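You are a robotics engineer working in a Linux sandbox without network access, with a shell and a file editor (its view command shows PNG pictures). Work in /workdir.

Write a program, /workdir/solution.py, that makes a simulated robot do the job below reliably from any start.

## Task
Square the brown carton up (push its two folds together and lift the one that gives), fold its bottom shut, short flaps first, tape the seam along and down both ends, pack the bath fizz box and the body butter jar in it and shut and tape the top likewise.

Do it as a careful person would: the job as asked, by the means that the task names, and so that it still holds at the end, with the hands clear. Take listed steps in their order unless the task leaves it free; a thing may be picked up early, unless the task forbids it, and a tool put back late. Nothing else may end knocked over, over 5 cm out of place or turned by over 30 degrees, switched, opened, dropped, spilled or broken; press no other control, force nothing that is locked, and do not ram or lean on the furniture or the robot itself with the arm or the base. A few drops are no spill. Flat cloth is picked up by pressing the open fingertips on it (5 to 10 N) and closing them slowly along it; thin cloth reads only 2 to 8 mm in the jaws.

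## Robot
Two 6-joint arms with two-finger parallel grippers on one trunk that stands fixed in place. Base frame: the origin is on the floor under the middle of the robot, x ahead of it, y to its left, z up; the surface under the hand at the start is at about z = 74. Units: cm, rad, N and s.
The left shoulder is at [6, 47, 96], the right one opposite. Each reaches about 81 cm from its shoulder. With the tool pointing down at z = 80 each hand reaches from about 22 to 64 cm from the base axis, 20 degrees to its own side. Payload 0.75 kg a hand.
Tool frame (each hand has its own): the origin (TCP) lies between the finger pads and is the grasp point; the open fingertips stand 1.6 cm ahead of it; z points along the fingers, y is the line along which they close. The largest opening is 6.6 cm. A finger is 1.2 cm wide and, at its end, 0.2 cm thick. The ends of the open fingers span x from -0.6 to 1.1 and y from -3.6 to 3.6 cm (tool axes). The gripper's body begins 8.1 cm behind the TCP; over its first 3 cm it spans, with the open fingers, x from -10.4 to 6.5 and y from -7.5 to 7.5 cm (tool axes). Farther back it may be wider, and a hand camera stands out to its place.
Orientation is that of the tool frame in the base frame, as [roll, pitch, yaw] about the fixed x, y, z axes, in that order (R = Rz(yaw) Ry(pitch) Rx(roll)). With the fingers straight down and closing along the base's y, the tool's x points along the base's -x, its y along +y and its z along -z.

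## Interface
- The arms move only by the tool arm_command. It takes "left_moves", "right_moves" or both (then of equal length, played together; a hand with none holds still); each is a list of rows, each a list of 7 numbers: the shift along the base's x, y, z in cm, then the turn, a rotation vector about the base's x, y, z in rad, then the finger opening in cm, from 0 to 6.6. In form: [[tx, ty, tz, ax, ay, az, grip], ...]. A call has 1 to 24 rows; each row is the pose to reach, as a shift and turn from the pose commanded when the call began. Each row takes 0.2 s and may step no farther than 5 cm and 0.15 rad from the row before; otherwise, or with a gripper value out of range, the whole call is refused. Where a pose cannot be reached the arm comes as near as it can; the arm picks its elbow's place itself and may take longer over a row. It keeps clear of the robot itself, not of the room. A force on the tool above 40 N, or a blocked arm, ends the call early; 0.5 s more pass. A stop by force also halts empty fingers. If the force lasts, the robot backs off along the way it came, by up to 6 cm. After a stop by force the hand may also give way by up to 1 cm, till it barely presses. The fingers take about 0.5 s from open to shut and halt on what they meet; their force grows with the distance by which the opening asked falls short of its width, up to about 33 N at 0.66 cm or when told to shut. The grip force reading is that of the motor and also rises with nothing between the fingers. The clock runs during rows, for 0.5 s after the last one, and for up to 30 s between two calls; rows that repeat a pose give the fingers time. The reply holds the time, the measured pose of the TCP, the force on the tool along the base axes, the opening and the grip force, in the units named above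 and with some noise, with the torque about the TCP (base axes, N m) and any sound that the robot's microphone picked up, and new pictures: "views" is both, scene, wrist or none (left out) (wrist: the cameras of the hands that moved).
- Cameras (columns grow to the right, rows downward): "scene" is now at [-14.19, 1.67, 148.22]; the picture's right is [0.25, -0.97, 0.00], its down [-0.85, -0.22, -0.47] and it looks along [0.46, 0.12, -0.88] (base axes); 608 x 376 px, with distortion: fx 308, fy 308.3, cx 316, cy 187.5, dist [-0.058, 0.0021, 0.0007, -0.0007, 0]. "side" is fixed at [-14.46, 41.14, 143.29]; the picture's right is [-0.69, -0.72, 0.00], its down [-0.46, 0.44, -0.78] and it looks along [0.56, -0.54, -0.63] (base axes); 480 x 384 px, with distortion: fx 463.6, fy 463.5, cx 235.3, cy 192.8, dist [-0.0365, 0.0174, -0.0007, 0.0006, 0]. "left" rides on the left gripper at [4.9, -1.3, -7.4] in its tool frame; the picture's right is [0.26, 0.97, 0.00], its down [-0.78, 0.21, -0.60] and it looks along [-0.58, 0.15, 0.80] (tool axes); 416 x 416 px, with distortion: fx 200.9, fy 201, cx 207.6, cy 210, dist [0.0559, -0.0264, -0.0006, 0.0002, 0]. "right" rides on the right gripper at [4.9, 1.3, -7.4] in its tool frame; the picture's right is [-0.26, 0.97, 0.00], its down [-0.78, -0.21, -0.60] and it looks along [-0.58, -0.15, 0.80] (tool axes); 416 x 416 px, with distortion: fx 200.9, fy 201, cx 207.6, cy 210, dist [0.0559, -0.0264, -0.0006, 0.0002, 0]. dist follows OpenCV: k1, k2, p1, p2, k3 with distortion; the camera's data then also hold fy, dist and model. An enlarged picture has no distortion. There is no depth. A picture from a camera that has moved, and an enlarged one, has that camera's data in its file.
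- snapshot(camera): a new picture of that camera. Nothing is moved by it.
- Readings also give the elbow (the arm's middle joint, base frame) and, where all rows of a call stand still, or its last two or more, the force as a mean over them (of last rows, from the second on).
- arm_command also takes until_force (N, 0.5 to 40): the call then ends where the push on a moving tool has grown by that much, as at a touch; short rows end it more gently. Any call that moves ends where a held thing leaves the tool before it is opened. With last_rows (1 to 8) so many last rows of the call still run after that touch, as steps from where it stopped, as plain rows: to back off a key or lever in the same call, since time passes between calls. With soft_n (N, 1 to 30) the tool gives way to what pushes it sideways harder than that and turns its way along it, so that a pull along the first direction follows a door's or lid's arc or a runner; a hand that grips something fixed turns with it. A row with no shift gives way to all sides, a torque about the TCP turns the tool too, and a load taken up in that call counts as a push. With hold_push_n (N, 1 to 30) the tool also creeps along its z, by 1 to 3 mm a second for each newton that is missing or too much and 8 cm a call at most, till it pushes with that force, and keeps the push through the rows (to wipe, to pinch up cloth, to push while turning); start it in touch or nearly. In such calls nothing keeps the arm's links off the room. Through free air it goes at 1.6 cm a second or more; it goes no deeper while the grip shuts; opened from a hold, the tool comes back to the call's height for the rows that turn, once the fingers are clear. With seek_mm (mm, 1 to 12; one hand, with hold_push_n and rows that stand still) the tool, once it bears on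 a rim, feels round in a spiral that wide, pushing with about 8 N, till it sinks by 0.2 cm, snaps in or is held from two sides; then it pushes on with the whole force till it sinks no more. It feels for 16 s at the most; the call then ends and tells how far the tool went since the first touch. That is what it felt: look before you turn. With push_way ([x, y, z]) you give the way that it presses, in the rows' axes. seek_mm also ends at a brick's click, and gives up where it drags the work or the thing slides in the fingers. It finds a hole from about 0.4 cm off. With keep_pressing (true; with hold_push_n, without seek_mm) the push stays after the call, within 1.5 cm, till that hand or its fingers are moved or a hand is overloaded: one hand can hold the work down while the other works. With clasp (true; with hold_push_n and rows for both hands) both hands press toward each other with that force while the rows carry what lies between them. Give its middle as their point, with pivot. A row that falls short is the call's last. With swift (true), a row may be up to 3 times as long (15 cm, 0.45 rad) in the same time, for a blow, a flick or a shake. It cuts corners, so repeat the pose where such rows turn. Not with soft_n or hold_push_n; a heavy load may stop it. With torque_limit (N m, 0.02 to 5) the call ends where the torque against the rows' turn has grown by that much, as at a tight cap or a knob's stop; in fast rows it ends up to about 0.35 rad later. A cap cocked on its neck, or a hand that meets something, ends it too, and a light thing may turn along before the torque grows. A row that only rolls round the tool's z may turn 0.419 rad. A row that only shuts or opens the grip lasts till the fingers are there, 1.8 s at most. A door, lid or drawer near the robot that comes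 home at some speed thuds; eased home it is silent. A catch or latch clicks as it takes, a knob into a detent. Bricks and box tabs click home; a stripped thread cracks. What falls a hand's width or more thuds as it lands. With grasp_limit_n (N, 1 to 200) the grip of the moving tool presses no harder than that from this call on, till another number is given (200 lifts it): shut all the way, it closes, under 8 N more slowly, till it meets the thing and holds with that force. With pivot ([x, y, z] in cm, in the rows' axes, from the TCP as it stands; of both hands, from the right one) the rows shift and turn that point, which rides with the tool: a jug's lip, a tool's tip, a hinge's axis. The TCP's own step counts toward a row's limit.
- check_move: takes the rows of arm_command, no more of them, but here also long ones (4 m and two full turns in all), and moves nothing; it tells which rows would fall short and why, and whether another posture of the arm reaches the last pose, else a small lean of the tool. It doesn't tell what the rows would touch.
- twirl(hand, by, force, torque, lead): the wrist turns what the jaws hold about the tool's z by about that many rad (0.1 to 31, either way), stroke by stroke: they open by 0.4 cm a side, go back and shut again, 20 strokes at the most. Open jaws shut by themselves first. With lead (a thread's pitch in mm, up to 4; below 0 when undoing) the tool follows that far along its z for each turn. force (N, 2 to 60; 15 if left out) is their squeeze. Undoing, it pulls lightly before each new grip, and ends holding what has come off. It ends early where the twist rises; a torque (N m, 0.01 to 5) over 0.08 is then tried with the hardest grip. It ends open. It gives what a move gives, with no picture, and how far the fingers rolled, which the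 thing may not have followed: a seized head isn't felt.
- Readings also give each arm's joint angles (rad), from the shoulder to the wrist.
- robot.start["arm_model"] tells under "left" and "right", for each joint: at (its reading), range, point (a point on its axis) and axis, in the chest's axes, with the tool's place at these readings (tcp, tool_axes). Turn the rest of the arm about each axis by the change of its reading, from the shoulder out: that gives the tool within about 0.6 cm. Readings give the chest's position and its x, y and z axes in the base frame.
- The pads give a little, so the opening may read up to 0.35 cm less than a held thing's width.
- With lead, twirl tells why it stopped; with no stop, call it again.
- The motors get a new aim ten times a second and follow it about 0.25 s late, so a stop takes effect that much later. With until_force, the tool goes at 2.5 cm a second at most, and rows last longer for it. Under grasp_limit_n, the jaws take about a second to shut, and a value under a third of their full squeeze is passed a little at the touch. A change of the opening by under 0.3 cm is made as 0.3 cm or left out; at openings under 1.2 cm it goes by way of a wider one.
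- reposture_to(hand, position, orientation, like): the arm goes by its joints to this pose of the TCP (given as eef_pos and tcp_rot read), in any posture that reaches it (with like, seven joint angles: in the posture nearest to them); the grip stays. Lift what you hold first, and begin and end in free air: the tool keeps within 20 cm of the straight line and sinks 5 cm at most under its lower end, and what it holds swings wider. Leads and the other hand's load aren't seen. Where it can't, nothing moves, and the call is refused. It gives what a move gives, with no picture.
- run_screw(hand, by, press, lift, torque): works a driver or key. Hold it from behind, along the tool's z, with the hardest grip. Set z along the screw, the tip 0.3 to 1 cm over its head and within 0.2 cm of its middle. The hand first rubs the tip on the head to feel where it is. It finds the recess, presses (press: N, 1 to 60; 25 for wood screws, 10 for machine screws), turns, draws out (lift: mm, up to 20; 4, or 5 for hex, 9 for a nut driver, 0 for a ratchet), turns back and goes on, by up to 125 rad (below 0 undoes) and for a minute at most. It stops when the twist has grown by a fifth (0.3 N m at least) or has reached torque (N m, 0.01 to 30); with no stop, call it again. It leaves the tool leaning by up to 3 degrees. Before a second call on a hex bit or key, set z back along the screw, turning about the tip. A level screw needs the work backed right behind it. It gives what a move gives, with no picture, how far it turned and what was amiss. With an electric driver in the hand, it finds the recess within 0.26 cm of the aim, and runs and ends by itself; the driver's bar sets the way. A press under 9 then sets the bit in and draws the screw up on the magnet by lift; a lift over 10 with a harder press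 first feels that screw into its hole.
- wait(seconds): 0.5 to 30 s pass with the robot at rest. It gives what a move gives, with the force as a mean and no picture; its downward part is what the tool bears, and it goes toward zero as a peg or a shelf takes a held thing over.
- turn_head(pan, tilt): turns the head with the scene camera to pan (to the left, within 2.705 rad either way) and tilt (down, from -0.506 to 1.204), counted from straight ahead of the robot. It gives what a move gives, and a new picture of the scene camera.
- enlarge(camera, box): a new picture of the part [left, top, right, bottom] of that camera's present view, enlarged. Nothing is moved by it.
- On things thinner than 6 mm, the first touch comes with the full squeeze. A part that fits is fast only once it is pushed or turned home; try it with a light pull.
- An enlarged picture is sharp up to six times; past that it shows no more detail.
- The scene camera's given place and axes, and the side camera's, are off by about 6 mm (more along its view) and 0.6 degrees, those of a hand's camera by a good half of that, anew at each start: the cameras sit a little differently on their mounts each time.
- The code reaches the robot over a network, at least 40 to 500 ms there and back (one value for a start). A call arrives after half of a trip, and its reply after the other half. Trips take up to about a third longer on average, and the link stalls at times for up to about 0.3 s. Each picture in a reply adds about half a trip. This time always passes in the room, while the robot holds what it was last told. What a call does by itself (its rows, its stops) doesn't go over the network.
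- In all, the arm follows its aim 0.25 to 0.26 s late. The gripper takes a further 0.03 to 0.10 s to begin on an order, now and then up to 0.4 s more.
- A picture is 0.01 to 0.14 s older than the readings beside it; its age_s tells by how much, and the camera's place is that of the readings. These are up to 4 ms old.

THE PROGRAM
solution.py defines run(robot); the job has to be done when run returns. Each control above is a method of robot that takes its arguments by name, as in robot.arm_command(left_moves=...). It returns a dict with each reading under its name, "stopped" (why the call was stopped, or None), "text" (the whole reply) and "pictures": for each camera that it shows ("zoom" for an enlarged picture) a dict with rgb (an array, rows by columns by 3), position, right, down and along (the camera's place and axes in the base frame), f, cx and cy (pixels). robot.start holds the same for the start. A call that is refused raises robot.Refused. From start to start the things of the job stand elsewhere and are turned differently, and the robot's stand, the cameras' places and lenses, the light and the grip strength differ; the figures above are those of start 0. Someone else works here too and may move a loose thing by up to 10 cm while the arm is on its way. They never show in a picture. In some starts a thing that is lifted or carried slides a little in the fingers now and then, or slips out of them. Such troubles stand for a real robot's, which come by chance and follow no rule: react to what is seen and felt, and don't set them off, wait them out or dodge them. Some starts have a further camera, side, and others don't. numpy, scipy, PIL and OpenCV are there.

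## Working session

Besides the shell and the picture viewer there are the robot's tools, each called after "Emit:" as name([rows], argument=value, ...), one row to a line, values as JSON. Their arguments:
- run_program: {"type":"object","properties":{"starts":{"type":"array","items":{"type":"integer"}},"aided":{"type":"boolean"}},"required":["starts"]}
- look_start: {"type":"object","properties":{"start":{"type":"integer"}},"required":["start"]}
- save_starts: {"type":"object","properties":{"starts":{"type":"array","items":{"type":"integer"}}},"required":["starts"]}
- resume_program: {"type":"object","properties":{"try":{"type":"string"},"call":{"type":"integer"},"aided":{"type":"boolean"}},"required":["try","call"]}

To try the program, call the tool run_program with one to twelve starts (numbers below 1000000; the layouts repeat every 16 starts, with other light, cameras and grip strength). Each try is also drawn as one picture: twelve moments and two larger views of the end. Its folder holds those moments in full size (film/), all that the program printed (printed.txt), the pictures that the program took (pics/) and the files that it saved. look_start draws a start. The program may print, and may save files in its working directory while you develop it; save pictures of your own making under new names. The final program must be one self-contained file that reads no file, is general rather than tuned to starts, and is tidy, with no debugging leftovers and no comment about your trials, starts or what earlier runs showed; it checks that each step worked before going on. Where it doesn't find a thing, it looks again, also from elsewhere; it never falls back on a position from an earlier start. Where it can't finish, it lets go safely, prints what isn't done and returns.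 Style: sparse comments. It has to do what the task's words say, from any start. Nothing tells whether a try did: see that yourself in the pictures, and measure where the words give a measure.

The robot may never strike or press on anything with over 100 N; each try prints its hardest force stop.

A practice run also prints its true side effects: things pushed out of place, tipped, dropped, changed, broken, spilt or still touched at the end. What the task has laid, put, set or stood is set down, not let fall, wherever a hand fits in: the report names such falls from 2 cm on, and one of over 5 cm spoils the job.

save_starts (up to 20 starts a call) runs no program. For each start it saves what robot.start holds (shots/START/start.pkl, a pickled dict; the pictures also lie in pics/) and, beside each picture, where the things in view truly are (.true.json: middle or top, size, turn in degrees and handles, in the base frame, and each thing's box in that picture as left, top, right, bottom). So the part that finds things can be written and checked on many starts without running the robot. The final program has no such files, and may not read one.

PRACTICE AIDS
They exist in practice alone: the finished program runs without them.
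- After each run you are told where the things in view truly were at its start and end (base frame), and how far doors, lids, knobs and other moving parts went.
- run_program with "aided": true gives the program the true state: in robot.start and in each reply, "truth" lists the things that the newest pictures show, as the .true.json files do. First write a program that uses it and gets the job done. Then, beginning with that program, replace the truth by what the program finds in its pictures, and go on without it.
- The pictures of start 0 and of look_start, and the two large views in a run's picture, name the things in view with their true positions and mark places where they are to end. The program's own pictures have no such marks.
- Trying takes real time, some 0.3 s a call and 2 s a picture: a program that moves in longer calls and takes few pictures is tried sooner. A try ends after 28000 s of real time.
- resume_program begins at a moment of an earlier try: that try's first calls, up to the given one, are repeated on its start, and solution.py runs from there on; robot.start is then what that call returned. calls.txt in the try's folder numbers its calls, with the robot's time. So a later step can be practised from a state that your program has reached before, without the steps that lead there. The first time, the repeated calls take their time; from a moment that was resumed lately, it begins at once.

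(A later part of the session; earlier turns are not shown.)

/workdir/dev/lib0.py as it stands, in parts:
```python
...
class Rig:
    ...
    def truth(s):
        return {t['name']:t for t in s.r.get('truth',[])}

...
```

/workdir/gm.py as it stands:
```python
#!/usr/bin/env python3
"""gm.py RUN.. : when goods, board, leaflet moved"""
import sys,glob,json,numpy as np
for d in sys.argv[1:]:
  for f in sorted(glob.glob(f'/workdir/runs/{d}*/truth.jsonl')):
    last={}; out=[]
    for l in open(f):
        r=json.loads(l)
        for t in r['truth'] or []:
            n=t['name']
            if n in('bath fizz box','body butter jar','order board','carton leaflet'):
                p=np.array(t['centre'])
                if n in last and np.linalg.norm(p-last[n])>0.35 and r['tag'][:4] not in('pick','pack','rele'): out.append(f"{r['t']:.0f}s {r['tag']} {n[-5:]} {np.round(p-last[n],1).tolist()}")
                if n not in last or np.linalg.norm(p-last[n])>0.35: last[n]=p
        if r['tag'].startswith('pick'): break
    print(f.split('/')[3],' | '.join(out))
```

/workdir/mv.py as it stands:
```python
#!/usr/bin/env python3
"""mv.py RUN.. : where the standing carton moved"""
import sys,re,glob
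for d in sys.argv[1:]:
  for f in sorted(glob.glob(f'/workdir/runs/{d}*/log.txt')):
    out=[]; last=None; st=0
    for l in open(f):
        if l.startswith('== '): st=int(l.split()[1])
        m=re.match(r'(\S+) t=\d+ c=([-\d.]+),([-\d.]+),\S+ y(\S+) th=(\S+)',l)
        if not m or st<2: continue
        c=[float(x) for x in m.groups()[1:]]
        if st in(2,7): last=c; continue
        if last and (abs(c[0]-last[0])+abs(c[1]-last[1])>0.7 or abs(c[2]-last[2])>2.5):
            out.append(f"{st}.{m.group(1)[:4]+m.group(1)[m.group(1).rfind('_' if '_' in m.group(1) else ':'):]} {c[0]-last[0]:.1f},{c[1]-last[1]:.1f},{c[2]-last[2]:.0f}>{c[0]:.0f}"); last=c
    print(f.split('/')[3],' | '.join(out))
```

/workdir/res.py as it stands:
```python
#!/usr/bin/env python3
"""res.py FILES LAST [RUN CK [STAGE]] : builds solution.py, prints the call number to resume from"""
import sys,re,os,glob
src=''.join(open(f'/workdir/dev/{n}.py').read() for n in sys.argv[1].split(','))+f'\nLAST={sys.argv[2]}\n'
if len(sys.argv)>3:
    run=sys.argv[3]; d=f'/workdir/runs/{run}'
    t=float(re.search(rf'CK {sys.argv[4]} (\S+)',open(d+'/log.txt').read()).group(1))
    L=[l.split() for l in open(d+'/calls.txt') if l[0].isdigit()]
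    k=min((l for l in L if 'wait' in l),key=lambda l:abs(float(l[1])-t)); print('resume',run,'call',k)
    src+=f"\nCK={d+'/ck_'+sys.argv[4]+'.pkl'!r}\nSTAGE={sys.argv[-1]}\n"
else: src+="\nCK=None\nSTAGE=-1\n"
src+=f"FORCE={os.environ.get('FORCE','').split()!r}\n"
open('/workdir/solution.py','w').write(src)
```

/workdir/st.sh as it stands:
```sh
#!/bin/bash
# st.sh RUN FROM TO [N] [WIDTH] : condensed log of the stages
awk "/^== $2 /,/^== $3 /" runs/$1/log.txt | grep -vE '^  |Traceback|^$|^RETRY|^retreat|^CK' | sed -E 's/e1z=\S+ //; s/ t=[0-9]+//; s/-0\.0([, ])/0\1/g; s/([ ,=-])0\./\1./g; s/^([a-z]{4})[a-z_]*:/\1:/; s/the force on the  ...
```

```bash
cd /workdir && ./res.py core,things,vision,job,hooks 99; tail -75 runs/073_start31/calls.txt | cut -c1-100 | awk '{printf "%s %s %s; ", $1,$2,$4}'; echo
```

```text
377 601.3 arm_command; 378 602.5 arm_command; 379 603.9 arm_command; 380 604.7 arm_command; 381 604.8 enlarge; 382 606.4 arm_command; 383 608.8 arm_command; 384 610.4 wait; 385 614.0 arm_command; 386 615.4 arm_command; 387 616.6 arm_command; 388 619.1 arm_command; 389 624.5 arm_command; 390 627.5 arm_command; 391 627.6 enlarge; 392 630.1 arm_command; 393 632.3 arm_command; 394 633.2 reposture_to; 395 635.2 arm_command; 396 635.2 enlarge; 397 637.8 arm_command; 398 638.6 arm_command; 399 642.0 arm_command; 400 642.0 enlarge; 401 644.7 arm_command; 402 644.8 enlarge; 403 648.1 enlarge; 404 650.4 arm_command; 405 650.5 enlarge; 406 654.9 arm_command; 407 655.7 arm_command; 408 655.8 enlarge; 409 657.1 arm_command; 410 658.1 arm_command; 411 660.4 arm_command; 412 661.8 arm_command; 413 663.3 arm_command; 414 665.4 arm_command; 415 666.4 arm_command; 416 667.5 arm_command; 417 668.5 arm_command; 418 669.8 arm_command; 419 670.8 arm_command; 420 674.2 arm_command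; 421 674.3 enlarge; 422 676.0 arm_command; 423 676.1 enlarge; 424 678.8 arm_command; 425 678.8 enlarge; 426 683.0 arm_command; 427 683.8 arm_command; 428 683.9 enlarge; 429 685.2 arm_command; 430 686.2 arm_command; 431 688.6 arm_command; 432 690.0 arm_command; 433 691.6 arm_command; 434 693.6 arm_command; 435 695.2 arm_command; 436 697.4 arm_command; 437 698.4 arm_command; 438 699.2 reposture_to; 439 701.2 arm_command; 440 706.6 arm_command; 441 709.4 arm_command; 442 711.0 arm_command; 443 711.9 reposture_to; 444 712.8 arm_command; 445 714.4 arm_command; 446 715.1 arm_command; 447 717.2 arm_command; 448 720.8 arm_command; 449 722.2 arm_command; 450 724.0 arm_command; 451 725.5 arm_command; 
```

View /workdir/runs/073_start31/film.png

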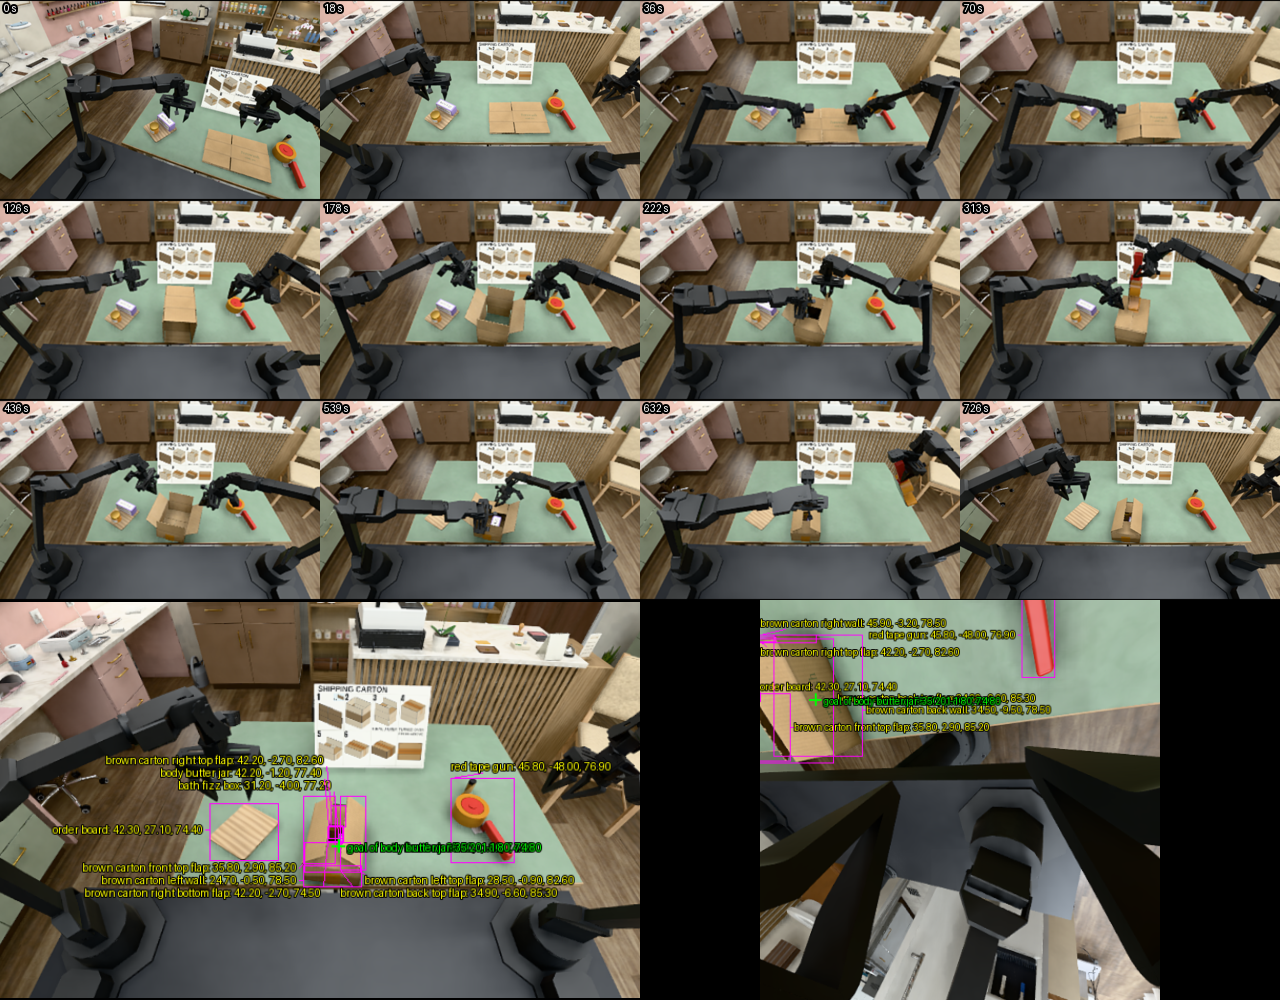

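Emit:
run_program(starts=[31,32], aided=true)

```text
start 31: the program ran to its end; ended at 756 s after 471 calls; force stops 4, the hardest at 40 N; side effects: none; picture: runs/074_start31/film.png
truly, at the start (base frame, cm): brown carton middle [41.4, -13.0, 74.2], turned -90.0 degrees; bath fizz box middle [46.4, 24.6, 77.4], turned -119.0 degrees; brown carton inside top [37.7, -13.0, 81.8], turned -90.0 degrees; body butter jar middle [38.6, 29.4, 77.6], turned -122.0 degrees; brown carton front bottom flap middle [33.3, -13.0, 74.2], turned to 0.0 degrees (shut 90.0, open 0.0); brown carton left bottom flap middle [33.7, -10.0, 74.8], turned to 0.0 degrees (shut 90.0, open 0.0); brown carton left wall middle [41.4, -10.0, 74.8], turned to 2.0 degrees (shut 90.0, open 0.0); brown carton back wall middle [41.4, -28.0, 75.1], turned to 178.0 degrees (shut 90.0, open 0.0); brown carton back bottom flap middle [33.3, -28.0, 75.1], turned to 0.0 degrees (shut 90.0, open 0.0); brown carton left top flap middle [49.2, -10.0, 74.8], turned to 0.0 degrees (shut 90.0, open 0.0); brown carton front top flap middle [49.6, -13.0, 74.2], turned to 0.0 degrees (shut 90.0, open 0.0); brown carton right bottom flap middle [33.7, -31.0, 74.4], turned to -0.0 degrees (shut 90.0, open 0.0); brown carton right wall middle [41.4, -31.0, 74.4], turned to 2.0 degrees (shut 90.0, open 0.0); brown carton back top flap middle [49.6, -28.0, 75.1], turned to 0.0 degrees (shut 90.0, open 0.0); order board middle [42.3, 27.1, 74.4], turned -122.0 degrees; brown carton right top flap middle [49.2, -31.0, 74.4], turned to -0.0 degrees (shut 90.0, open 0.0)
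truly, at the end (base frame, cm): bath fizz box middle [32.8, -3.7, 77.2], turned -3.0 degrees; brown carton inside top [36.5, -1.3, 74.8], turned -3.0 degrees; body butter jar middle [44.0, 0.1, 77.4], turned -158.0 degrees; brown carton front top flap middle [36.7, 2.5, 82.8], turned to 89.9 degrees (shut 90.0, open 0.0); brown carton left top flap middle [29.8, -0.8, 82.4], turned to 89.9 degrees (shut 90.0, open 0.0); red tape gun middle [45.6, -47.6, 76.9], turned 10.0 degrees; brown carton left wall middle [26.0, -0.7, 78.5], turned to 88.4 degrees (shut 90.0, open 0.0); brown carton back top flap middle [36.6, -5.2, 82.8], turned to 90.2 degrees (shut 90.0, open 0.0); order board middle [42.3, 27.1, 74.4], turned -122.0 degrees; brown carton right top flap middle [43.5, -1.8, 82.4], turned to 89.9 degrees (shut 90.0, open 0.0); brown carton front bottom flap middle [36.7, 2.6, 74.2], turned to 89.9 degrees (shut 90.0, open 0.0); brown carton left bottom flap middle [29.8, -0.8, 74.6], turned to 89.7 degrees (shut 90.0, open 0.0); brown carton right wall middle [47.3, -1.9, 78.5], turned to 88.4 degrees (shut 90.0, open 0.0); brown carton back wall middle [36.4, -9.0, 78.5], turned to 91.6 degrees (shut 90.0, open 0.0); brown carton right bottom flap middle [43.5, -1.8, 74.6], turned to 89.7 degrees (shut 90.0, open 0.0); brown carton back bottom flap middle [36.6, -5.2, 74.2], turned to 89.9 degrees (shut 90.0, open 0.0)
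truly, parts that move: brown carton front bottom flap turns from 90 (shut) to 0 (open) degrees: 0 at the start, -94.6 to 90.3 on the way, 89.9 at the end; brown carton left bottom flap turns from 90 (shut) to 0 (open) degrees: 0 at the start, 0 to 91.8 on the way, 89.7 at the end; brown carton left wall turns from 90 (shut) to 0 (open) degrees: 2 at the start, 2 to 135 on the way, 88.4 at the end; brown carton back wall turns from 90 (shut) to 0 (open) degrees: 178 at the start, 45 to 178 on the way, 91.6 at the end; brown carton back bottom flap turns from 90 (shut) to 0 (open) degrees: 0 at the start, -94.6 to 90 on the way, 89.9 at the end; brown carton left top flap turns from 90 (shut) to 0 (open) degrees: 0 at the start, -1.3 to 103.2 on the way, 89.9 at the end; brown carton front top flap turns from 90 (shut) to 0 (open) degrees: 0 at the start, -93 to 90.3 on the way, 89.9 at the end; brown carton right bottom flap turns from 90 (shut) to 0 (open) degrees: -0 at the start, -0 to 102.5 on the way, 89.7 at the end
retry t=654 tape stopped in row 1 (right hand): the force on the tool passed its limit 
retry t=656 tape stopped in row 3 (right hand): the force on the tool passed its limit 
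retry t=658 tape stopped in row 4 (right hand): the force on the tool passed its limit 
done

start 32: the program ran to its end; ended at 728 s after 455 calls; force stops 1, the hardest at 40 N; side effects: none; picture: runs/074_start32/film.png
truly, at the start (base frame, cm): brown carton middle [34.3, -10.8, 74.2], turned -63.0 degrees; bath fizz box middle [46.1, 22.5, 77.4], turned -85.0 degrees; brown carton inside top [31.0, -12.5, 81.8], turned -63.0 degrees; body butter jar middle [37.0, 22.1, 77.6], turned -88.0 degrees; brown carton left bottom flap middle [26.0, -11.6, 74.8], turned to 0.0 degrees (shut 90.0, open 0.0); brown carton left wall middle [33.0, -8.1, 74.8], turned to 2.0 degrees (shut 90.0, open 0.0); brown carton front bottom flap middle [27.1, -14.5, 74.2], turned to 0.0 degrees (shut 90.0, open 0.0); order board middle [41.3, 22.3, 74.4], turned -88.0 degrees; brown carton left top flap middle [39.9, -4.6, 74.8], turned to 0.0 degrees (shut 90.0, open 0.0); brown carton front top flap middle [41.6, -7.1, 74.2], turned to 0.0 degrees (shut 90.0, open 0.0); brown carton back bottom flap middle [33.8, -27.8, 75.1], turned to 0.0 degrees (shut 90.0, open 0.0); brown carton back wall middle [41.1, -24.1, 75.1], turned to 178.0 degrees (shut 90.0, open 0.0); brown carton back top flap middle [48.4, -20.5, 75.1], turned to 0.0 degrees (shut 90.0, open 0.0)
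truly, at the end (base frame, cm): bath fizz box middle [34.0, -5.9, 77.2], turned -9.0 degrees; brown carton inside top [37.6, -4.2, 74.8], turned -8.0 degrees; body butter jar middle [45.4, -3.5, 77.4], turned -116.0 degrees; red tape gun middle [39.8, -48.0, 76.9], turned 13.0 degrees; brown carton front top flap middle [38.2, -0.4, 82.8], turned to 90.3 degrees (shut 90.0, open 0.0); brown carton left top flap middle [30.8, -3.2, 82.4], turned to 90.0 degrees (shut 90.0, open 0.0); order board middle [41.3, 22.3, 74.4], turned -88.0 degrees; brown carton left wall middle [27.0, -2.7, 78.5], turned to 90.0 degrees (shut 90.0, open 0.0); brown carton back top flap middle [37.0, -8.0, 82.8], turned to 90.2 degrees (shut 90.0, open 0.0); brown carton right top flap middle [44.4, -5.2, 82.4], turned to 90.0 degrees (shut 90.0, open 0.0); brown carton front bottom flap middle [38.2, -0.4, 74.2], turned to 90.0 degrees (shut 90.0, open 0.0); brown carton left bottom flap middle [30.8, -3.2, 74.5], turned to 89.7 degrees (shut 90.0, open 0.0); brown carton right wall middle [48.2, -5.8, 78.5], turned to 90.0 degrees (shut 90.0, open 0.0); brown carton back wall middle [36.5, -11.8, 78.5], turned to 90.0 degrees (shut 90.0, open 0.0); brown carton back bottom flap middle [37.0, -8.0, 74.2], turned to 90.0 degrees (shut 90.0, open 0.0)
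truly, parts that move: brown carton left bottom flap turns from 90 (shut) to 0 (open) degrees: 0 at the start, 0 to 101.4 on the way, 89.7 at the end; brown carton left wall turns from 90 (shut) to 0 (open) degrees: 2 at the start, 2 to 135 on the way, 90 at the end; brown carton front bottom flap turns from 90 (shut) to 0 (open) degrees: 0 at the start, -98.7 to 90.3 on the way, 90 at the end; brown carton left top flap turns from 90 (shut) to 0 (open) degrees: 0 at the start, 0 to 103.4 on the way, 90 at the end; brown carton front top flap turns from 90 (shut) to 0 (open) degrees: 0 at the start, -100.1 to 90.3 on the way, 90.3 at the end; brown carton back bottom flap turns from 90 (shut) to 0 (open) degrees: 0 at the start, -100.4 to 90.3 on the way, 90 at the end; brown carton back wall turns from 90 (shut) to 0 (open) degrees: 178 at the start, 45 to 178 on the way, 90 at the end; brown carton back top flap turns from 90 (shut) to 0 (open) degrees: 0 at the start, -103.8 to 90.3 on the way, 90.2 at the end
retry t=411 turn_over stopped in row 6 (left hand): the force on the tool passed its limit a
done
```

```bash
cd /workdir && ./st.sh 074_start31 12 13 60 190 | sed -n 9,40p; echo; ./st.sh 074_start32 7 8 32 170; ./mv.py 074; ./gm.py 074
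```

```text
take:16 c=36.4,-1.1,78.6 y-4 th=88 F[90 87 90 90] | r 8.7,-48.8,-6.9 e=.0,.0,.0 F=3,-1,4 
take:17 c=36.4,-1.1,78.6 y-4 th=88 F[90 87 90 90] | r 8.7,-48.8,-7.0 e=.0,0,-.1 F=-1,-0,4 o=2.3/14 
take:22 c=36.4,-1.1,78.6 y-4 th=88 F[90 86 90 90] | r 17.5,-46.5,6.2 e=0,-.1,-.3 F=-15,-1,-4 o=2.2/12 
take:24 c=36.4,-1.1,78.6 y-4 th=88 F[90 86 90 90] | r 17.5,-46.4,9.4 e=.0,0,-.1 F=1,0,-12 o=2.2/15 | roller 30.4,-45.0,-3.8 d=.1,.8,.8 lean=37 T=-.17 f=1,0,-12 
take:25 c=36.4,-1.1,78.6 y-4 th=88 F[90 86 90 90] | r 17.5,-46.4,10.4 e=.1,0,-.2 F=1,0,-12 o=2.2/30 | roller 30.4,-45.0,-2.8 d=.1,.7,.9 lean=37 T=-.17 f=1,0,-12 
take:27 c=36.4,-1.1,78.6 y-4 th=88 F[90 86 90 90] | r 5.5,-42.7,25.3 e=.0,-.2,.2 F=13,-1,1 o=2.2/30 | roller 18.2,-41.2,12.1 d=-.2,.8,.6 lean=37 T=-.16 f=13,0,1 
swin:4 c=36.4,-1.1,78.6 y-4 th=88 F[90 86 90 90] | r 5.4,-42.6,25.2 e=-.1,.0,.2 F=9,1,-3 o=2.2/30 | roller 4.0,-54.4,11.4 d=.7,1.0,-.1 lean=7 T=.14 f=9,2,-3 
SEE carton pin:2 36,-1,-4,0,91,86,90,90 err .0,-.1,.1,-1.7 F1,-0,0,0
SEE carton pin:10 36,-1,-4,0,90,90,90,90 err .1,-.1,-.1,-1.7 F-0,4,0,0
tape:49 c=36.4,-1.1,78.6 y-4 th=88 F[90 86 90 90] | r 14.5,-22.8,31.1 e=.0,0,-.2 F=-15,-5,-12 o=2.2/29 | roller 12.9,-23.6,13.3 d=.8,.6,.8 lean=5 T=.36 f=-15,-6,-12 
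SEE held_gun tape:50  err .1,-.1,-.3 grip .6,-.1,-.2 rot 0,2,2
tape:51 c=36.4,-1.1,78.6 y-4 th=88 F[90 86 90 90] | r 16.8,1.4,12.7 e=0,.0,-.5 F=-24,-16,-9 o=2.2/30 | roller 14.1,0,-4.8 d=-.3,.3,.4 lean=2 T=-.06 f=-23,-18,-9 
tape:52 c=36.4,-1.1,78.6 y-4 th=88 F[90 86 90 90] | r 16.8,1.3,12.3 e=-.1,0,-.9 F=29,20,-0 o=2.2/30 | roller 14.1,-.2,-5.3 d=-.2,.1,.4 lean=2 T=.28 f=27,22,-0 
SEE held_gun tape:52  err -1.0,.1,-.6 grip .3,0,-.1 rot -2,2,-1
tape:52 c=36.4,-1.1,78.6 y-4 th=88 F[90 85 90 90] | r 16.5,1.3,10.8 e=.0,0,.1 F=-14,-10,-8 o=2.2/30 | roller 13.4,-.5,-6.6 d=-.3,-.1,.4 lean=1 T=-.15 f=-14,-11,-8  STOP row 1 (right hand):  
Stopped: stopped in row 1 (right hand):  at 40 N (the readings are from after the stop); the commanded pose is now the measured one
swin:4 c=36.4,-1.1,78.6 y-4 th=88 F[90 85 90 90] | r 17.5,-3.8,10.2 e=.0,0,.1 F=-22,-13,-7 o=2.2/30 | roller 13.8,-7.5,-7.0 d=-.4,-.2,.4 lean=-1 T=-.12 f=-21,-14,-7  STOP row 3 (right hand):
Stopped: stopped in row 3 (right hand):  at 40 N (the readings are from after the stop); the commanded pose is now the measured one
swin:4 c=36.4,-1.2,78.6 y-4 th=88 F[89 84 90 90] | r 18.1,-12.4,9.9 e=0,0,.0 F=-15,-8,-7 o=2.2/29 | roller 13.3,-18.9,-6.1 d=-.6,-.5,.6 lean=-5 T=.21 f=-15,-9,-7  STOP row 4 (right hand):  a
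Stopped: stopped in row 4 (right hand):  at 40 N (the readings are from after the stop); the commanded pose is now the measured one
swin:4 c=36.4,-1.2,78.6 y-4 th=88 F[89 84 90 90] | r 5.2,-42.6,25.1 e=-.2,.0,.1 F=14,2,2 o=2.2/30 | roller 3.3,-55.1,12.0 d=-.4,-.7,.7 lean=5 T=.16 f=13,2,2 
SEE carton pin:2 36,-1,-4,0,89,85,90,90 err 0,-.1,.0,-1.7 F0,0,0,0
bear:3 c=36.5,-1.3,78.6 y-4 th=88 F[90 85 90 90] | l -6.2,-.5,1.4 e=.1,-.1,1.2 F=-5,-0,22 | roller 3.2,-55.0,12.0 d=-.4,-.7,.7 lean=6 T=.31 f=14,2,2 
SEE carton pin:10 37,-1,-4,0,90,90,90,90 err .1,-.1,-.1,-1.7 F-0,5,0,0
tape:49 c=36.5,-1.3 y-4 th=88 F[90 85 90 90] | r 14.6,-22.3,30.1 e=.3,.3,-.5 F=-16,-4,-12 o=2.2/30 | roller 11.8,-24.4,12.5 d=-.4,-.8,.4 lean=2 T=.14 f=-15,-5,-12 
SEE held_gun tape:50  err .1,-.3,-.3 grip .7,-.1,-.2 rot -1,-1,2
tape:51 c=36.5,-1.3 y-4 th=88 F[90 85 90 90] | r 16.9,1.7,12.4 e=.1,.2,-.8 F=-22,-16,-8 o=2.2/30 | roller 14.0,.3,-5.1 d=-.3,.2,.5 lean=1 T=-.02 f=-21,-17,-8 
tape:52 c=36.5,-1.3 y-4 th=88 F[90 85 90 90] | r 16.9,1.6,12.1 e=.0,.1,-1.2 F=24,18,-4 o=2.2/30 | roller 14.0,.2,-5.4 d=-.3,.4,.5 lean=1 T=-.01 f=23,19,-4 
SEE held_gun tape:52  err -.7,-.4,-.6 grip .5,0,-.1 rot -1,-1,-1
tape:52 c=36.5,-1.3 y-4 th=88 F[90 85 90 90] | r 16.5,1.9,11.7 e=.1,.1,-1.3 F=28,19,-1 o=2.2/30 | roller 13.8,.5,-5.8 d=-.2,.4,.5 lean=2 T=.41 f=27,21,-1 
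tape:52 c=36.5,-1.3 y-4 th=88 F[90 84 90 90] | r 16.4,1.7,10.8 e=0,0,.0 F=-11,-8,-6 o=2.2/30 | roller 13.4,-.1,-6.7 d=-.2,.3,.5 lean=1 T=-.10 f=-10,-9,-6  STOP row 1 (right hand):  at 40 N (
tape:54 c=36.5,-1.3 y-4 th=88 F[90 84 90 90] | r 13.1,1.3,12.4 e=1.0,-.9,-.5 F=26,15,-4 o=2.2/30 | roller 12.0,.2,-5.4 d=1.6,.6,.2 lean=7 T=-.78 f=25,17,-4  heard=rip

== 7 turn_over
SEE carton turn_over:9 34,-5,-8,0,90,90,90,90 err .4,-.3,.1,0 F-0,-0,0,0
SEE stance turn_over:9 34,-5,-8,0,90,90,90,90 err .4,-.3,.1,0 F-0,-0,0,0
SEE taped turn_over:9 True err 
roll:21 c=33.4,-5.1 y-9 F[90 90 90 90] | l 15.7,22.0,19.8 e=-.1,.1,-.3 F=-0,-1,4 | r 23.1,-46.1,10.2 e=.0,.1,-.1 F=1,1,5 
roll:21 c=33.4,-5.1 y-9 F[90 90 90 90] | l .3,15.1,8.9 e=-.1,.1,-.2 F=0,-2,4 | r .6,-15.2,9.0 e=.1,0,-.1 F=-0,1,4 
SEE carton roll_over:22 34,-5,-9,0,90,90,90,90 err .4,-.2,.1,0 F-0,-0,0,0
roll:23 c=33.4,-5.1 y-9 F[90 90 90 90] | l .5,11.5,-4.7 e=.1,0,.2 F=-7,7,4 | r .6,-11.5,-4.6 e=.1,.1,.3 F=-5,-2,6 
roll:24 c=33.4,-5.1 y-9 F[90 90 90 90] | l .5,11.4,-5.0 e=.0,-.1,-.1 F=2,-0,4 | r .3,-11.6,-5.2 e=-.2,.1,-.2 F=3,1,3 
roll:25 c=33.4,-5.1 y-9 F[90 90 90 90] | l .6,9.1,-4.9 e=.2,-.1,0 F=-7,8,5 | r .5,-9.4,-5.4 e=.0,.0,-.5 F=-5,-4,6 
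sque:3 c=33.4,-5.1 y-9 F[90 90 90 90] | l .5,8.3,-5.0 e=.1,-.1,-.1 F=-7,8,4 | r .6,-8.7,-5.3 e=.1,-.1,-.4 F=-6,-4,6 
sque:3 c=33.4,-5.1 y-9 F[90 90 90 90] | l .6,8.1,-5.0 e=.1,-.1,-.1 F=-7,7,4 | r .7,-8.4,-5.2 e=.2,-.1,-.3 F=-5,-4,5 
sque:3 c=33.4,-5.2 y-9 F[90 90 90 90] | l .7,8.1,-5.1 e=.3,-.1,-.2 F=-8,9,4 | r .7,-8.2,-5.2 e=.2,-.2,-.3 F=-6,-5,5 
sque:3 c=33.4,-5.2 y-7 F[90 90 90 90] | l 1.1,8.1,-5.3 e=.4,.1,-.4 F=-7,12,3 | r .7,-8.1,-5.2 e=.4,-.3,-.3 F=-8,-10,7 
sque:3 c=33.5,-5.2 y-8 F[90 90 90 90] | l 1.0,8.1,-5.3 e=.5,.3,-.4 F=-6,16,4 | r .8,-8.0,-5.2 e=.4,-.4,-.3 F=-8,-13,8 
sque:3 c=33.6,-5.1 y-8 F[90 90 90 90] | l 1.1,8.1,-5.5 e=.8,.6,-.6 F=-7,19,4 | r .7,-8.0,-5.2 e=.4,-.5,-.3 F=-9,-18,10 
sque:3 c=33.8,-5.0 y-8 F[90 90 90 90] | l 1.2,8.0,-5.6 e=1.0,.8,-.6 F=-8,22,5 | r .7,-8.0,-5.2 e=.5,-.6,-.3 F=-10,-21,10 
roll:30 c=33.4,-5.0,87.9 y-6 F[90 90 90 90] pitch=-85 | l 1.6,8.0,-2.8 e=.9,.9,-.9 F=0,13,-9 | r .7,-8.1,-2.4 e=.4,-.6,-.5 F=5,-9,-10 
roll:34 c=33.9,-5.1,92.3 y-10 F[90 90 90 90] pitch=-60 | l .9,8.0,1.5 e=1.1,.9,-.5 F=0,11,-7 | r .3,-7.9,1.6 e=.4,-.5,-.5 F=5,-9,-8 
roll:34 c=34.5,-5.1,92.4 y165 pitch=-30 | l 36.2,2.7,92.1 e=1.2,.9,-.4 F=-8,16,3 | r 32.4,-12.7,91.8 e=.2,-.3,-.7 F=2,-8,-2 
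roll:34 c=34.7,-5.4,90.9 y163 | l 36.4,2.5,91.3 e=1.0,.8,-.5 F=-8,15,3 | r 32.2,-12.7,91.2 e=.1,-.4,-.7 F=1,-7,3 
roll:34 c=35.0,-5.7,89.1 y157 pitch=29 | l 36.9,2.3,90.3 e=.9,.8,-.6 F=-8,13,2 | r 32.4,-12.9,90.4 e=.1,-.4,-.5 F=3,-5,-12 
roll:34 c=34.8,-5.6,84.6 y-13 F[1 -0 0 0] pitch=59 | l 1.2,8.1,3.9 e=1.0,.8,-.6 F=-8,15,3 | r 0,-7.7,3.8 e=.3,-.4,-.6 F=-10,-12,6 
roll:34 c=35.3,-5.6 y-16 F[1 0 0 0] | l 1.0,8.1,.7 e=.0,0,.0 F=4,-3,-0 | r .3,-7.9,-.1 e=.1,.0,.0 F=5,1,-10  STOP row 6 (left hand):  at 40 N (the readings
Stopped: stopped in row 6 (left hand):  at 40 N (the readings are from after the stop); the commanded pose is now the measured one
SEE carton turn_over:9 35,-6,-16,0,90,90,90,90 err .1,-.3,.6,0 F89,90,90,90 WRONG ROLL
SEE stance turn_over:9 35,-6,-16,0,90,90,90,90 err .1,-.3,.6,0 F89,90,90,90 WRONG ROLL
SEE taped turn_over:9 False err 
== 8 pack_box
074_start31 3.fold_flaps:8 -0.9,-0.1,0>32 | 3.fold_flaps:10 1.1,0.6,-5>33 | 3.fold_flap:11 -0.1,0.7,1>33 | 3.fold_flap:14 0.1,0.7,1>33 | 3.fold_flap:19 0.2,0.4,5>33 | 4.fold_flap:4 -0.1,-0.8,6>33 | 5.tape:69 0.2,-0.5,0>33 | 9.shov:17 0.5,1.2,1>37 | 10.fold_flaps:10 0.4,0.6,1>37 | 10.fold_flap:11 -0.3,1.4,4>37 | 10.fold_flap:14 -0.5,1.1,3>36 | 10.fold_flap:19 0.1,0.6,4>36
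074_start32 3.fold_flaps:7 0.6,-0.1,3>33 | 3.fold_flaps:10 0.5,0.3,-4>33 | 3.fold_flap:14 0.1,0.7,1>33 | 3.fold_flap:19 0.1,0.5,5>33 | 5.tape:62 -0.3,-0.7,0>33 | 8.shov:17 1.3,0.5,-1>37 | 9.rele:2 -0.1,0.2,3>36 | 10.fold_flaps:15 0.6,-0.1,0>37 | 10.fold_flap:15 0.4,0.4,2>38 | 10.fold_flaps:5 -0.2,0.3,3>37
074_start31 
074_start32 
```

```bash
cd /workdir && cat > stops.py <<'E'
#!/usr/bin/env python3
"""stops.py RUN.. : joints at stops and at large readings"""
import sys,glob,json,numpy as np
for d in sys.argv[1:]:
  for f in sorted(glob.glob(f'/workdir/runs/{d}*/truth.jsonl')):
    for l in open(f):
        r=json.loads(l); q=r['r']
        for h in('left','right'):
            F=np.linalg.norm(q[h+'_force'])
            if q.get('stopped') and h in q['stopped'] or F>31: print(f.split('/')[3][:3],f.split('/')[3][9:],f"{r['t']:.0f}",r['tag'],h,'STOP' if q.get('stopped') else '',f'{F:.0f}',np.round(np.delete(q[h+'_joint angles'],2),2).tolist())
E
chmod +x stops.py; ./stops.py 068 069 07; for r in 068_start16 068_start19 068_start21 069_start20 069_start30 074_start31; do grep -E "^roll_over:3[34]" runs/$r/log.txt | tail -2 | cut -c1-170; done
```

```text
068 16 64 squeeze:3 left  35 [0.9, 0.7, 1.63, 0.41, 0.55, -0.93]
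068 16 67 lift_fold:25 left  31 [0.9, 0.7, 1.62, 0.41, 0.55, -0.93]
068 16 70 lift_fold:25 left  31 [0.9, 0.7, 1.62, 0.41, 0.55, -0.92]
068 16 71 lift_fold:25 left  33 [0.9, 0.7, 1.61, 0.4, 0.56, -0.92]
068 16 99 squeeze:3 left  34 [0.9, 0.7, 1.62, 0.42, 0.56, -0.96]
068 16 100 lift_fold:25 left  32 [0.9, 0.7, 1.61, 0.42, 0.57, -0.96]
068 16 102 lift_fold:25 left  33 [0.9, 0.7, 1.61, 0.41, 0.57, -0.96]
068 16 103 lift_fold:25 left  32 [0.9, 0.71, 1.6, 0.41, 0.57, -0.95]
068 16 105 lift_fold:25 left  32 [0.9, 0.71, 1.6, 0.41, 0.57, -0.95]
068 16 106 lift_fold:25 left  32 [0.9, 0.71, 1.6, 0.41, 0.57, -0.94]
068 16 135 squeeze:3 left  32 [0.9, 0.71, 1.6, 0.42, 0.58, -0.98]
068 16 136 lift_fold:25 left  31 [0.9, 0.71, 1.59, 0.42, 0.59, -0.98]
068 19 71 squeeze:3 left  33 [0.92, 0.8, 1.45, 0.39, 0.63, -0.94]
068 19 72 lift_fold:25 left  31 [0.92, 0.8, 1.45, 0.38, 0.63, -0.94]
068 21 72 squeeze:3 left  33 [0.83, 0.63, 1.77, 0.51, 0.52, -1.12]
068 21 76 lift_fold:25 left  34 [0.83, 0.63, 1.77, 0.5, 0.52, -1.11]
068 21 78 lift_fold:25 left  35 [0.83, 0.63, 1.76, 0.5, 0.52, -1.11]
068 21 79 lift_fold:25 left  36 [0.83, 0.64, 1.76, 0.5, 0.52, -1.1]
068 21 80 lift_fold:25 left  36 [0.83, 0.64, 1.76, 0.49, 0.52, -1.1]
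068 21 113 squeeze:3 left  34 [0.85, 0.62, 1.78, 0.51, 0.49, -1.08]
068 21 496 roll_over:36 left  36 [0.66, 0.67, 1.51, -2.18, -0.88, 1.31]
068 22 63 squeeze:3 left  32 [0.96, 0.86, 1.28, 0.32, 0.72, -0.83]
068 22 229 fold_right_flap:15 right  32 [0.69, 0.23, 1.79, 0.65, 0.66, 0.46]
068 26 436 roll_over:36 left  32 [0.66, 0.68, 1.5, -2.18, -0.88, 1.31]
068 28 388 lay_gun_down:6 left STOP 1 [0.89, -0.04, 1.58, 0.0, 1.6, 0.89]
068 28 388 lay_gun_down:6 right STOP 2 [0.04, 0.16, 1.78, 0.08, 1.2, 2.98]
069 18 65 squeeze:3 left  31 [0.91, 0.74, 1.54, 0.4, 0.62, -0.98]
069 18 516 roll_over:33 right STOP 5 [0.69, 0.38, 2.44, -0.66, -1.14, -0.04]
069 18 560 roll_over:33 left STOP 3 [0.51, 0.74, 1.71, -1.74, -1.04, 0.78]
069 18 612 roll_over:33 right STOP 7 [0.7, 0.39, 2.44, -0.57, -1.15, -0.0]
069 18 662 roll_over:33 left STOP 6 [0.62, 0.79, 1.6, -2.02, -0.84, 1.17]
069 20 75 squeeze:3 left  32 [0.95, 0.8, 1.45, 0.38, 0.63, -0.91]
069 20 516 roll_over:36 left  31 [0.67, 0.67, 1.54, -2.17, -0.86, 1.3]
069 22 63 squeeze:3 left  33 [0.97, 0.86, 1.27, 0.31, 0.73, -0.81]
069 23 77 lift_fold:16 left STOP 7 [0.72, 0.48, 2.11, 0.56, 0.58, -1.32]
069 23 115 lift_fold:16 left STOP 4 [0.72, 0.47, 2.12, 0.57, 0.57, -1.34]
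069 23 148 lift_fold:16 left STOP 5 [0.72, 0.47, 2.12, 0.57, 0.58, -1.33]
069 23 181 lift_fold:16 left STOP 6 [0.72, 0.47, 2.12, 0.57, 0.57, -1.33]
069 24 101 squeeze:3 left  32 [0.89, 0.73, 1.55, 0.41, 0.62, -0.98]
069 24 102 lift_fold:25 left  33 [0.89, 0.73, 1.54, 0.4, 0.63, -0.98]
069 27 74 squeeze:3 left  31 [0.91, 0.72, 1.59, 0.4, 0.57, -0.91]
069 27 75 squeeze:3 left  37 [0.91, 0.72, 1.58, 0.39, 0.57, -0.91]
069 27 77 lift_fold:25 left  33 [0.91, 0.72, 1.58, 0.39, 0.57, -0.9]
069 27 302 take_gun:22 left STOP 7 [1.38, 0.54, 1.34, -0.56, 1.03, 1.32]
069 27 302 take_gun:22 right STOP 3 [-0.13, 0.22, 2.15, 0.08, 0.77, 2.79]
069 27 857 tape:62 left  32 [0.69, 0.82, 1.18, 0.81, 1.11, -0.07]
069 27 860 tape:63 left  34 [0.69, 0.82, 1.18, 0.81, 1.11, -0.07]
069 27 863 tape:63 left  33 [0.69, 0.82, 1.18, 0.81, 1.11, -0.07]
069 27 872 tape:67 left  31 [0.69, 0.82, 1.18, 0.81, 1.11, -0.07]
069 27 874 tape:67 left  31 [0.69, 0.82, 1.18, 0.81, 1.11, -0.07]
069 27 876 tape:67 left  31 [0.69, 0.82, 1.18, 0.81, 1.11, -0.07]
069 29 70 squeeze:3 left  36 [0.83, 0.62, 1.79, 0.52, 0.5, -1.13]
069 29 72 lift_fold:25 left  32 [0.83, 0.62, 1.79, 0.52, 0.5, -1.13]
069 29 73 lift_fold:25 left  31 [0.83, 0.63, 1.79, 0.52, 0.5, -1.13]
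069 29 597 fold_right_flap:18 left STOP 5 [0.97, 0.73, 1.29, -0.08, 0.7, 2.24]
069 30 77 squeeze:3 left  34 [0.98, 0.84, 1.32, 0.31, 0.69, -0.78]
069 30 80 lift_fold:25 left  33 [0.98, 0.84, 1.32, 0.31, 0.69, -0.78]
070 22 698 fold_right_flap:18 right  39 [0.64, 0.49, 1.67, 0.77, 0.57, 0.32]
070 22 800 fold_right_flap:18 right STOP 4 [0.65, 0.47, 1.71, 0.78, 0.54, 0.32]
074 31 652 tape:52 right  35 [0.62, 0.92, 0.56, 0.49, 1.27, -0.93]
074 31 654 tape:52 right STOP 20 [0.63, 0.92, 0.61, 0.49, 1.25, -0.93]
074 31 656 swing_gun:4 right STOP 27 [0.57, 0.84, 0.74, 0.43, 1.29, -0.95]
074 31 658 swing_gun:4 right STOP 19 [0.47, 0.72, 0.92, 0.34, 1.37, -1.0]
074 31 674 tape:52 right  34 [0.63, 0.86, 0.7, 0.53, 1.16, -0.98]
074 31 675 tape:52 right STOP 14 [0.63, 0.86, 0.73, 0.52, 1.15, -0.98]
074 32 64 squeeze:3 left  35 [0.9, 0.69, 1.65, 0.42, 0.55, -0.94]
074 32 65 lift_fold:25 left  35 [0.9, 0.69, 1.64, 0.42, 0.55, -0.94]
074 32 411 roll_over:34 left STOP 5 [0.66, 0.69, 1.56, -1.96, -0.91, 1.16]
roll_over:33 t=477 c=35.1,-3.8,84.8 y-13 th=90 F[0 -1 0 0] pitch=59 | l 1.4,8.2,4.0 e=0.7,0.9,-0.5 F=-8,13,3 | r 0.4,-7.7,4.1 e=0.2,-0.4,-0.4 F=-9,-13,6 
roll_over:33 t=479 c=35.5,-3.3,78.5 y-17 th=90 F[0 2 0 0] | l 1.6,8.1,-1.9 e=0.6,0.8,-0.3 F=-7,14,4 | r 1.2,-7.9,-1.8 e=0.1,-0.3,-0.2 F=-8,-9,7 
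roll_over:33 t=510 c=37.6,-3.9,85.7 y-19 th=92 F[2 -2 0 0] pitch=60 | l -1.1,6.8,4.4 e=0.7,0.6,-0.1 F=-9,10,4 | r -1.1,-8.0,4.2 e=0.1,-0.3,-0.3 F=-8,-10,5 
roll_over:33 t=511 c=38.8,-4.1,78.5 y-19 th=92 F[1 1 -0 0] | l -1.6,7.5,-1.1 e=1.1,0.8,0.5 F=-4,19,15 | r -2.0,-7.8,-1.9 e=0.0,-0.3,-0.3 F=-11,-13,8 
roll_over:33 t=614 c=39.8,-4.7,78.6 y-22 th=90 F[0 0 -0 0] | l -2.2,8.4,-0.4 e=1.6,1.3,-0.2 F=20,-0,-7 | r -2.0,-7.8,-0.8 e=-0.0,-0.4,-0.5 F=-0,-8,5 
roll_over:33 t=615 c=39.8,-4.7,78.6 y-22 th=90 F[0 0 -0 0] | l -3.0,8.4,-2.1 e=1.4,1.4,-0.5 F=9,8,5 | r -2.8,-7.8,-2.2 e=-0.1,-0.3,-0.6 F=-8,-14,8 
roll_over:33 t=514 c=39.1,-5.5,85.5 y-21 th=89 F[1 -1 0 0] pitch=65 | l -5.0,7.6,4.2 e=0.6,0.6,-0.3 F=-9,12,4 | r -4.3,-7.8,3.8 e=-0.0,-0.2,-0.7 F=-10,-11,5 
roll_over:33 t=516 c=37.8,-4.8,78.5 y-21 th=89 F[1 1 0 0] | l -1.8,8.2,-0.4 e=1.1,0.4,1.2 F=-5,18,19 | r -2.1,-7.8,-2.3 e=-0.2,-0.4,-0.7 F=-10,-14,8 
roll_over:33 t=429 c=38.2,-7.4,86.8 y-21 th=88 F[0 -1 1 0] pitch=59 | l -3.7,8.0,4.3 e=0.9,0.8,-0.2 F=-8,15,4 | r -3.6,-7.3,3.9 e=-0.2,-0.4,-0.6 F=-11,-12,6 
roll_over:33 t=430 c=39.0,-7.0,78.7 y-21 th=88 F[0 -1 1 0] | l -3.4,8.0,-1.9 e=0.9,0.9,-0.3 F=-8,17,3 | r -3.4,-7.5,-1.9 e=-0.2,-0.3,-0.3 F=-8,-9,9 
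roll_over:34 t=415 c=35.6,-5.5,86.1 y-16 th=87 F[0 -0 0 0] pitch=60 | l -0.1,7.9,4.0 e=1.1,0.8,-0.5 F=-8,16,5 | r -0.7,-7.8,3.9 e=0.1,-0.5,-0.6 F=-10,-13,5 
roll_over:34 t=416 c=36.4,-5.8,78.7 y-18 th=87 F[0 -0 0 0] pitch=88 | l -0.2,8.2,-2.4 e=0.9,1.1,-0.7 F=-8,18,3 | r -0.7,-7.9,-1.9 e=0.0,-0.3,-0.3 F=-9,-10,8 
```

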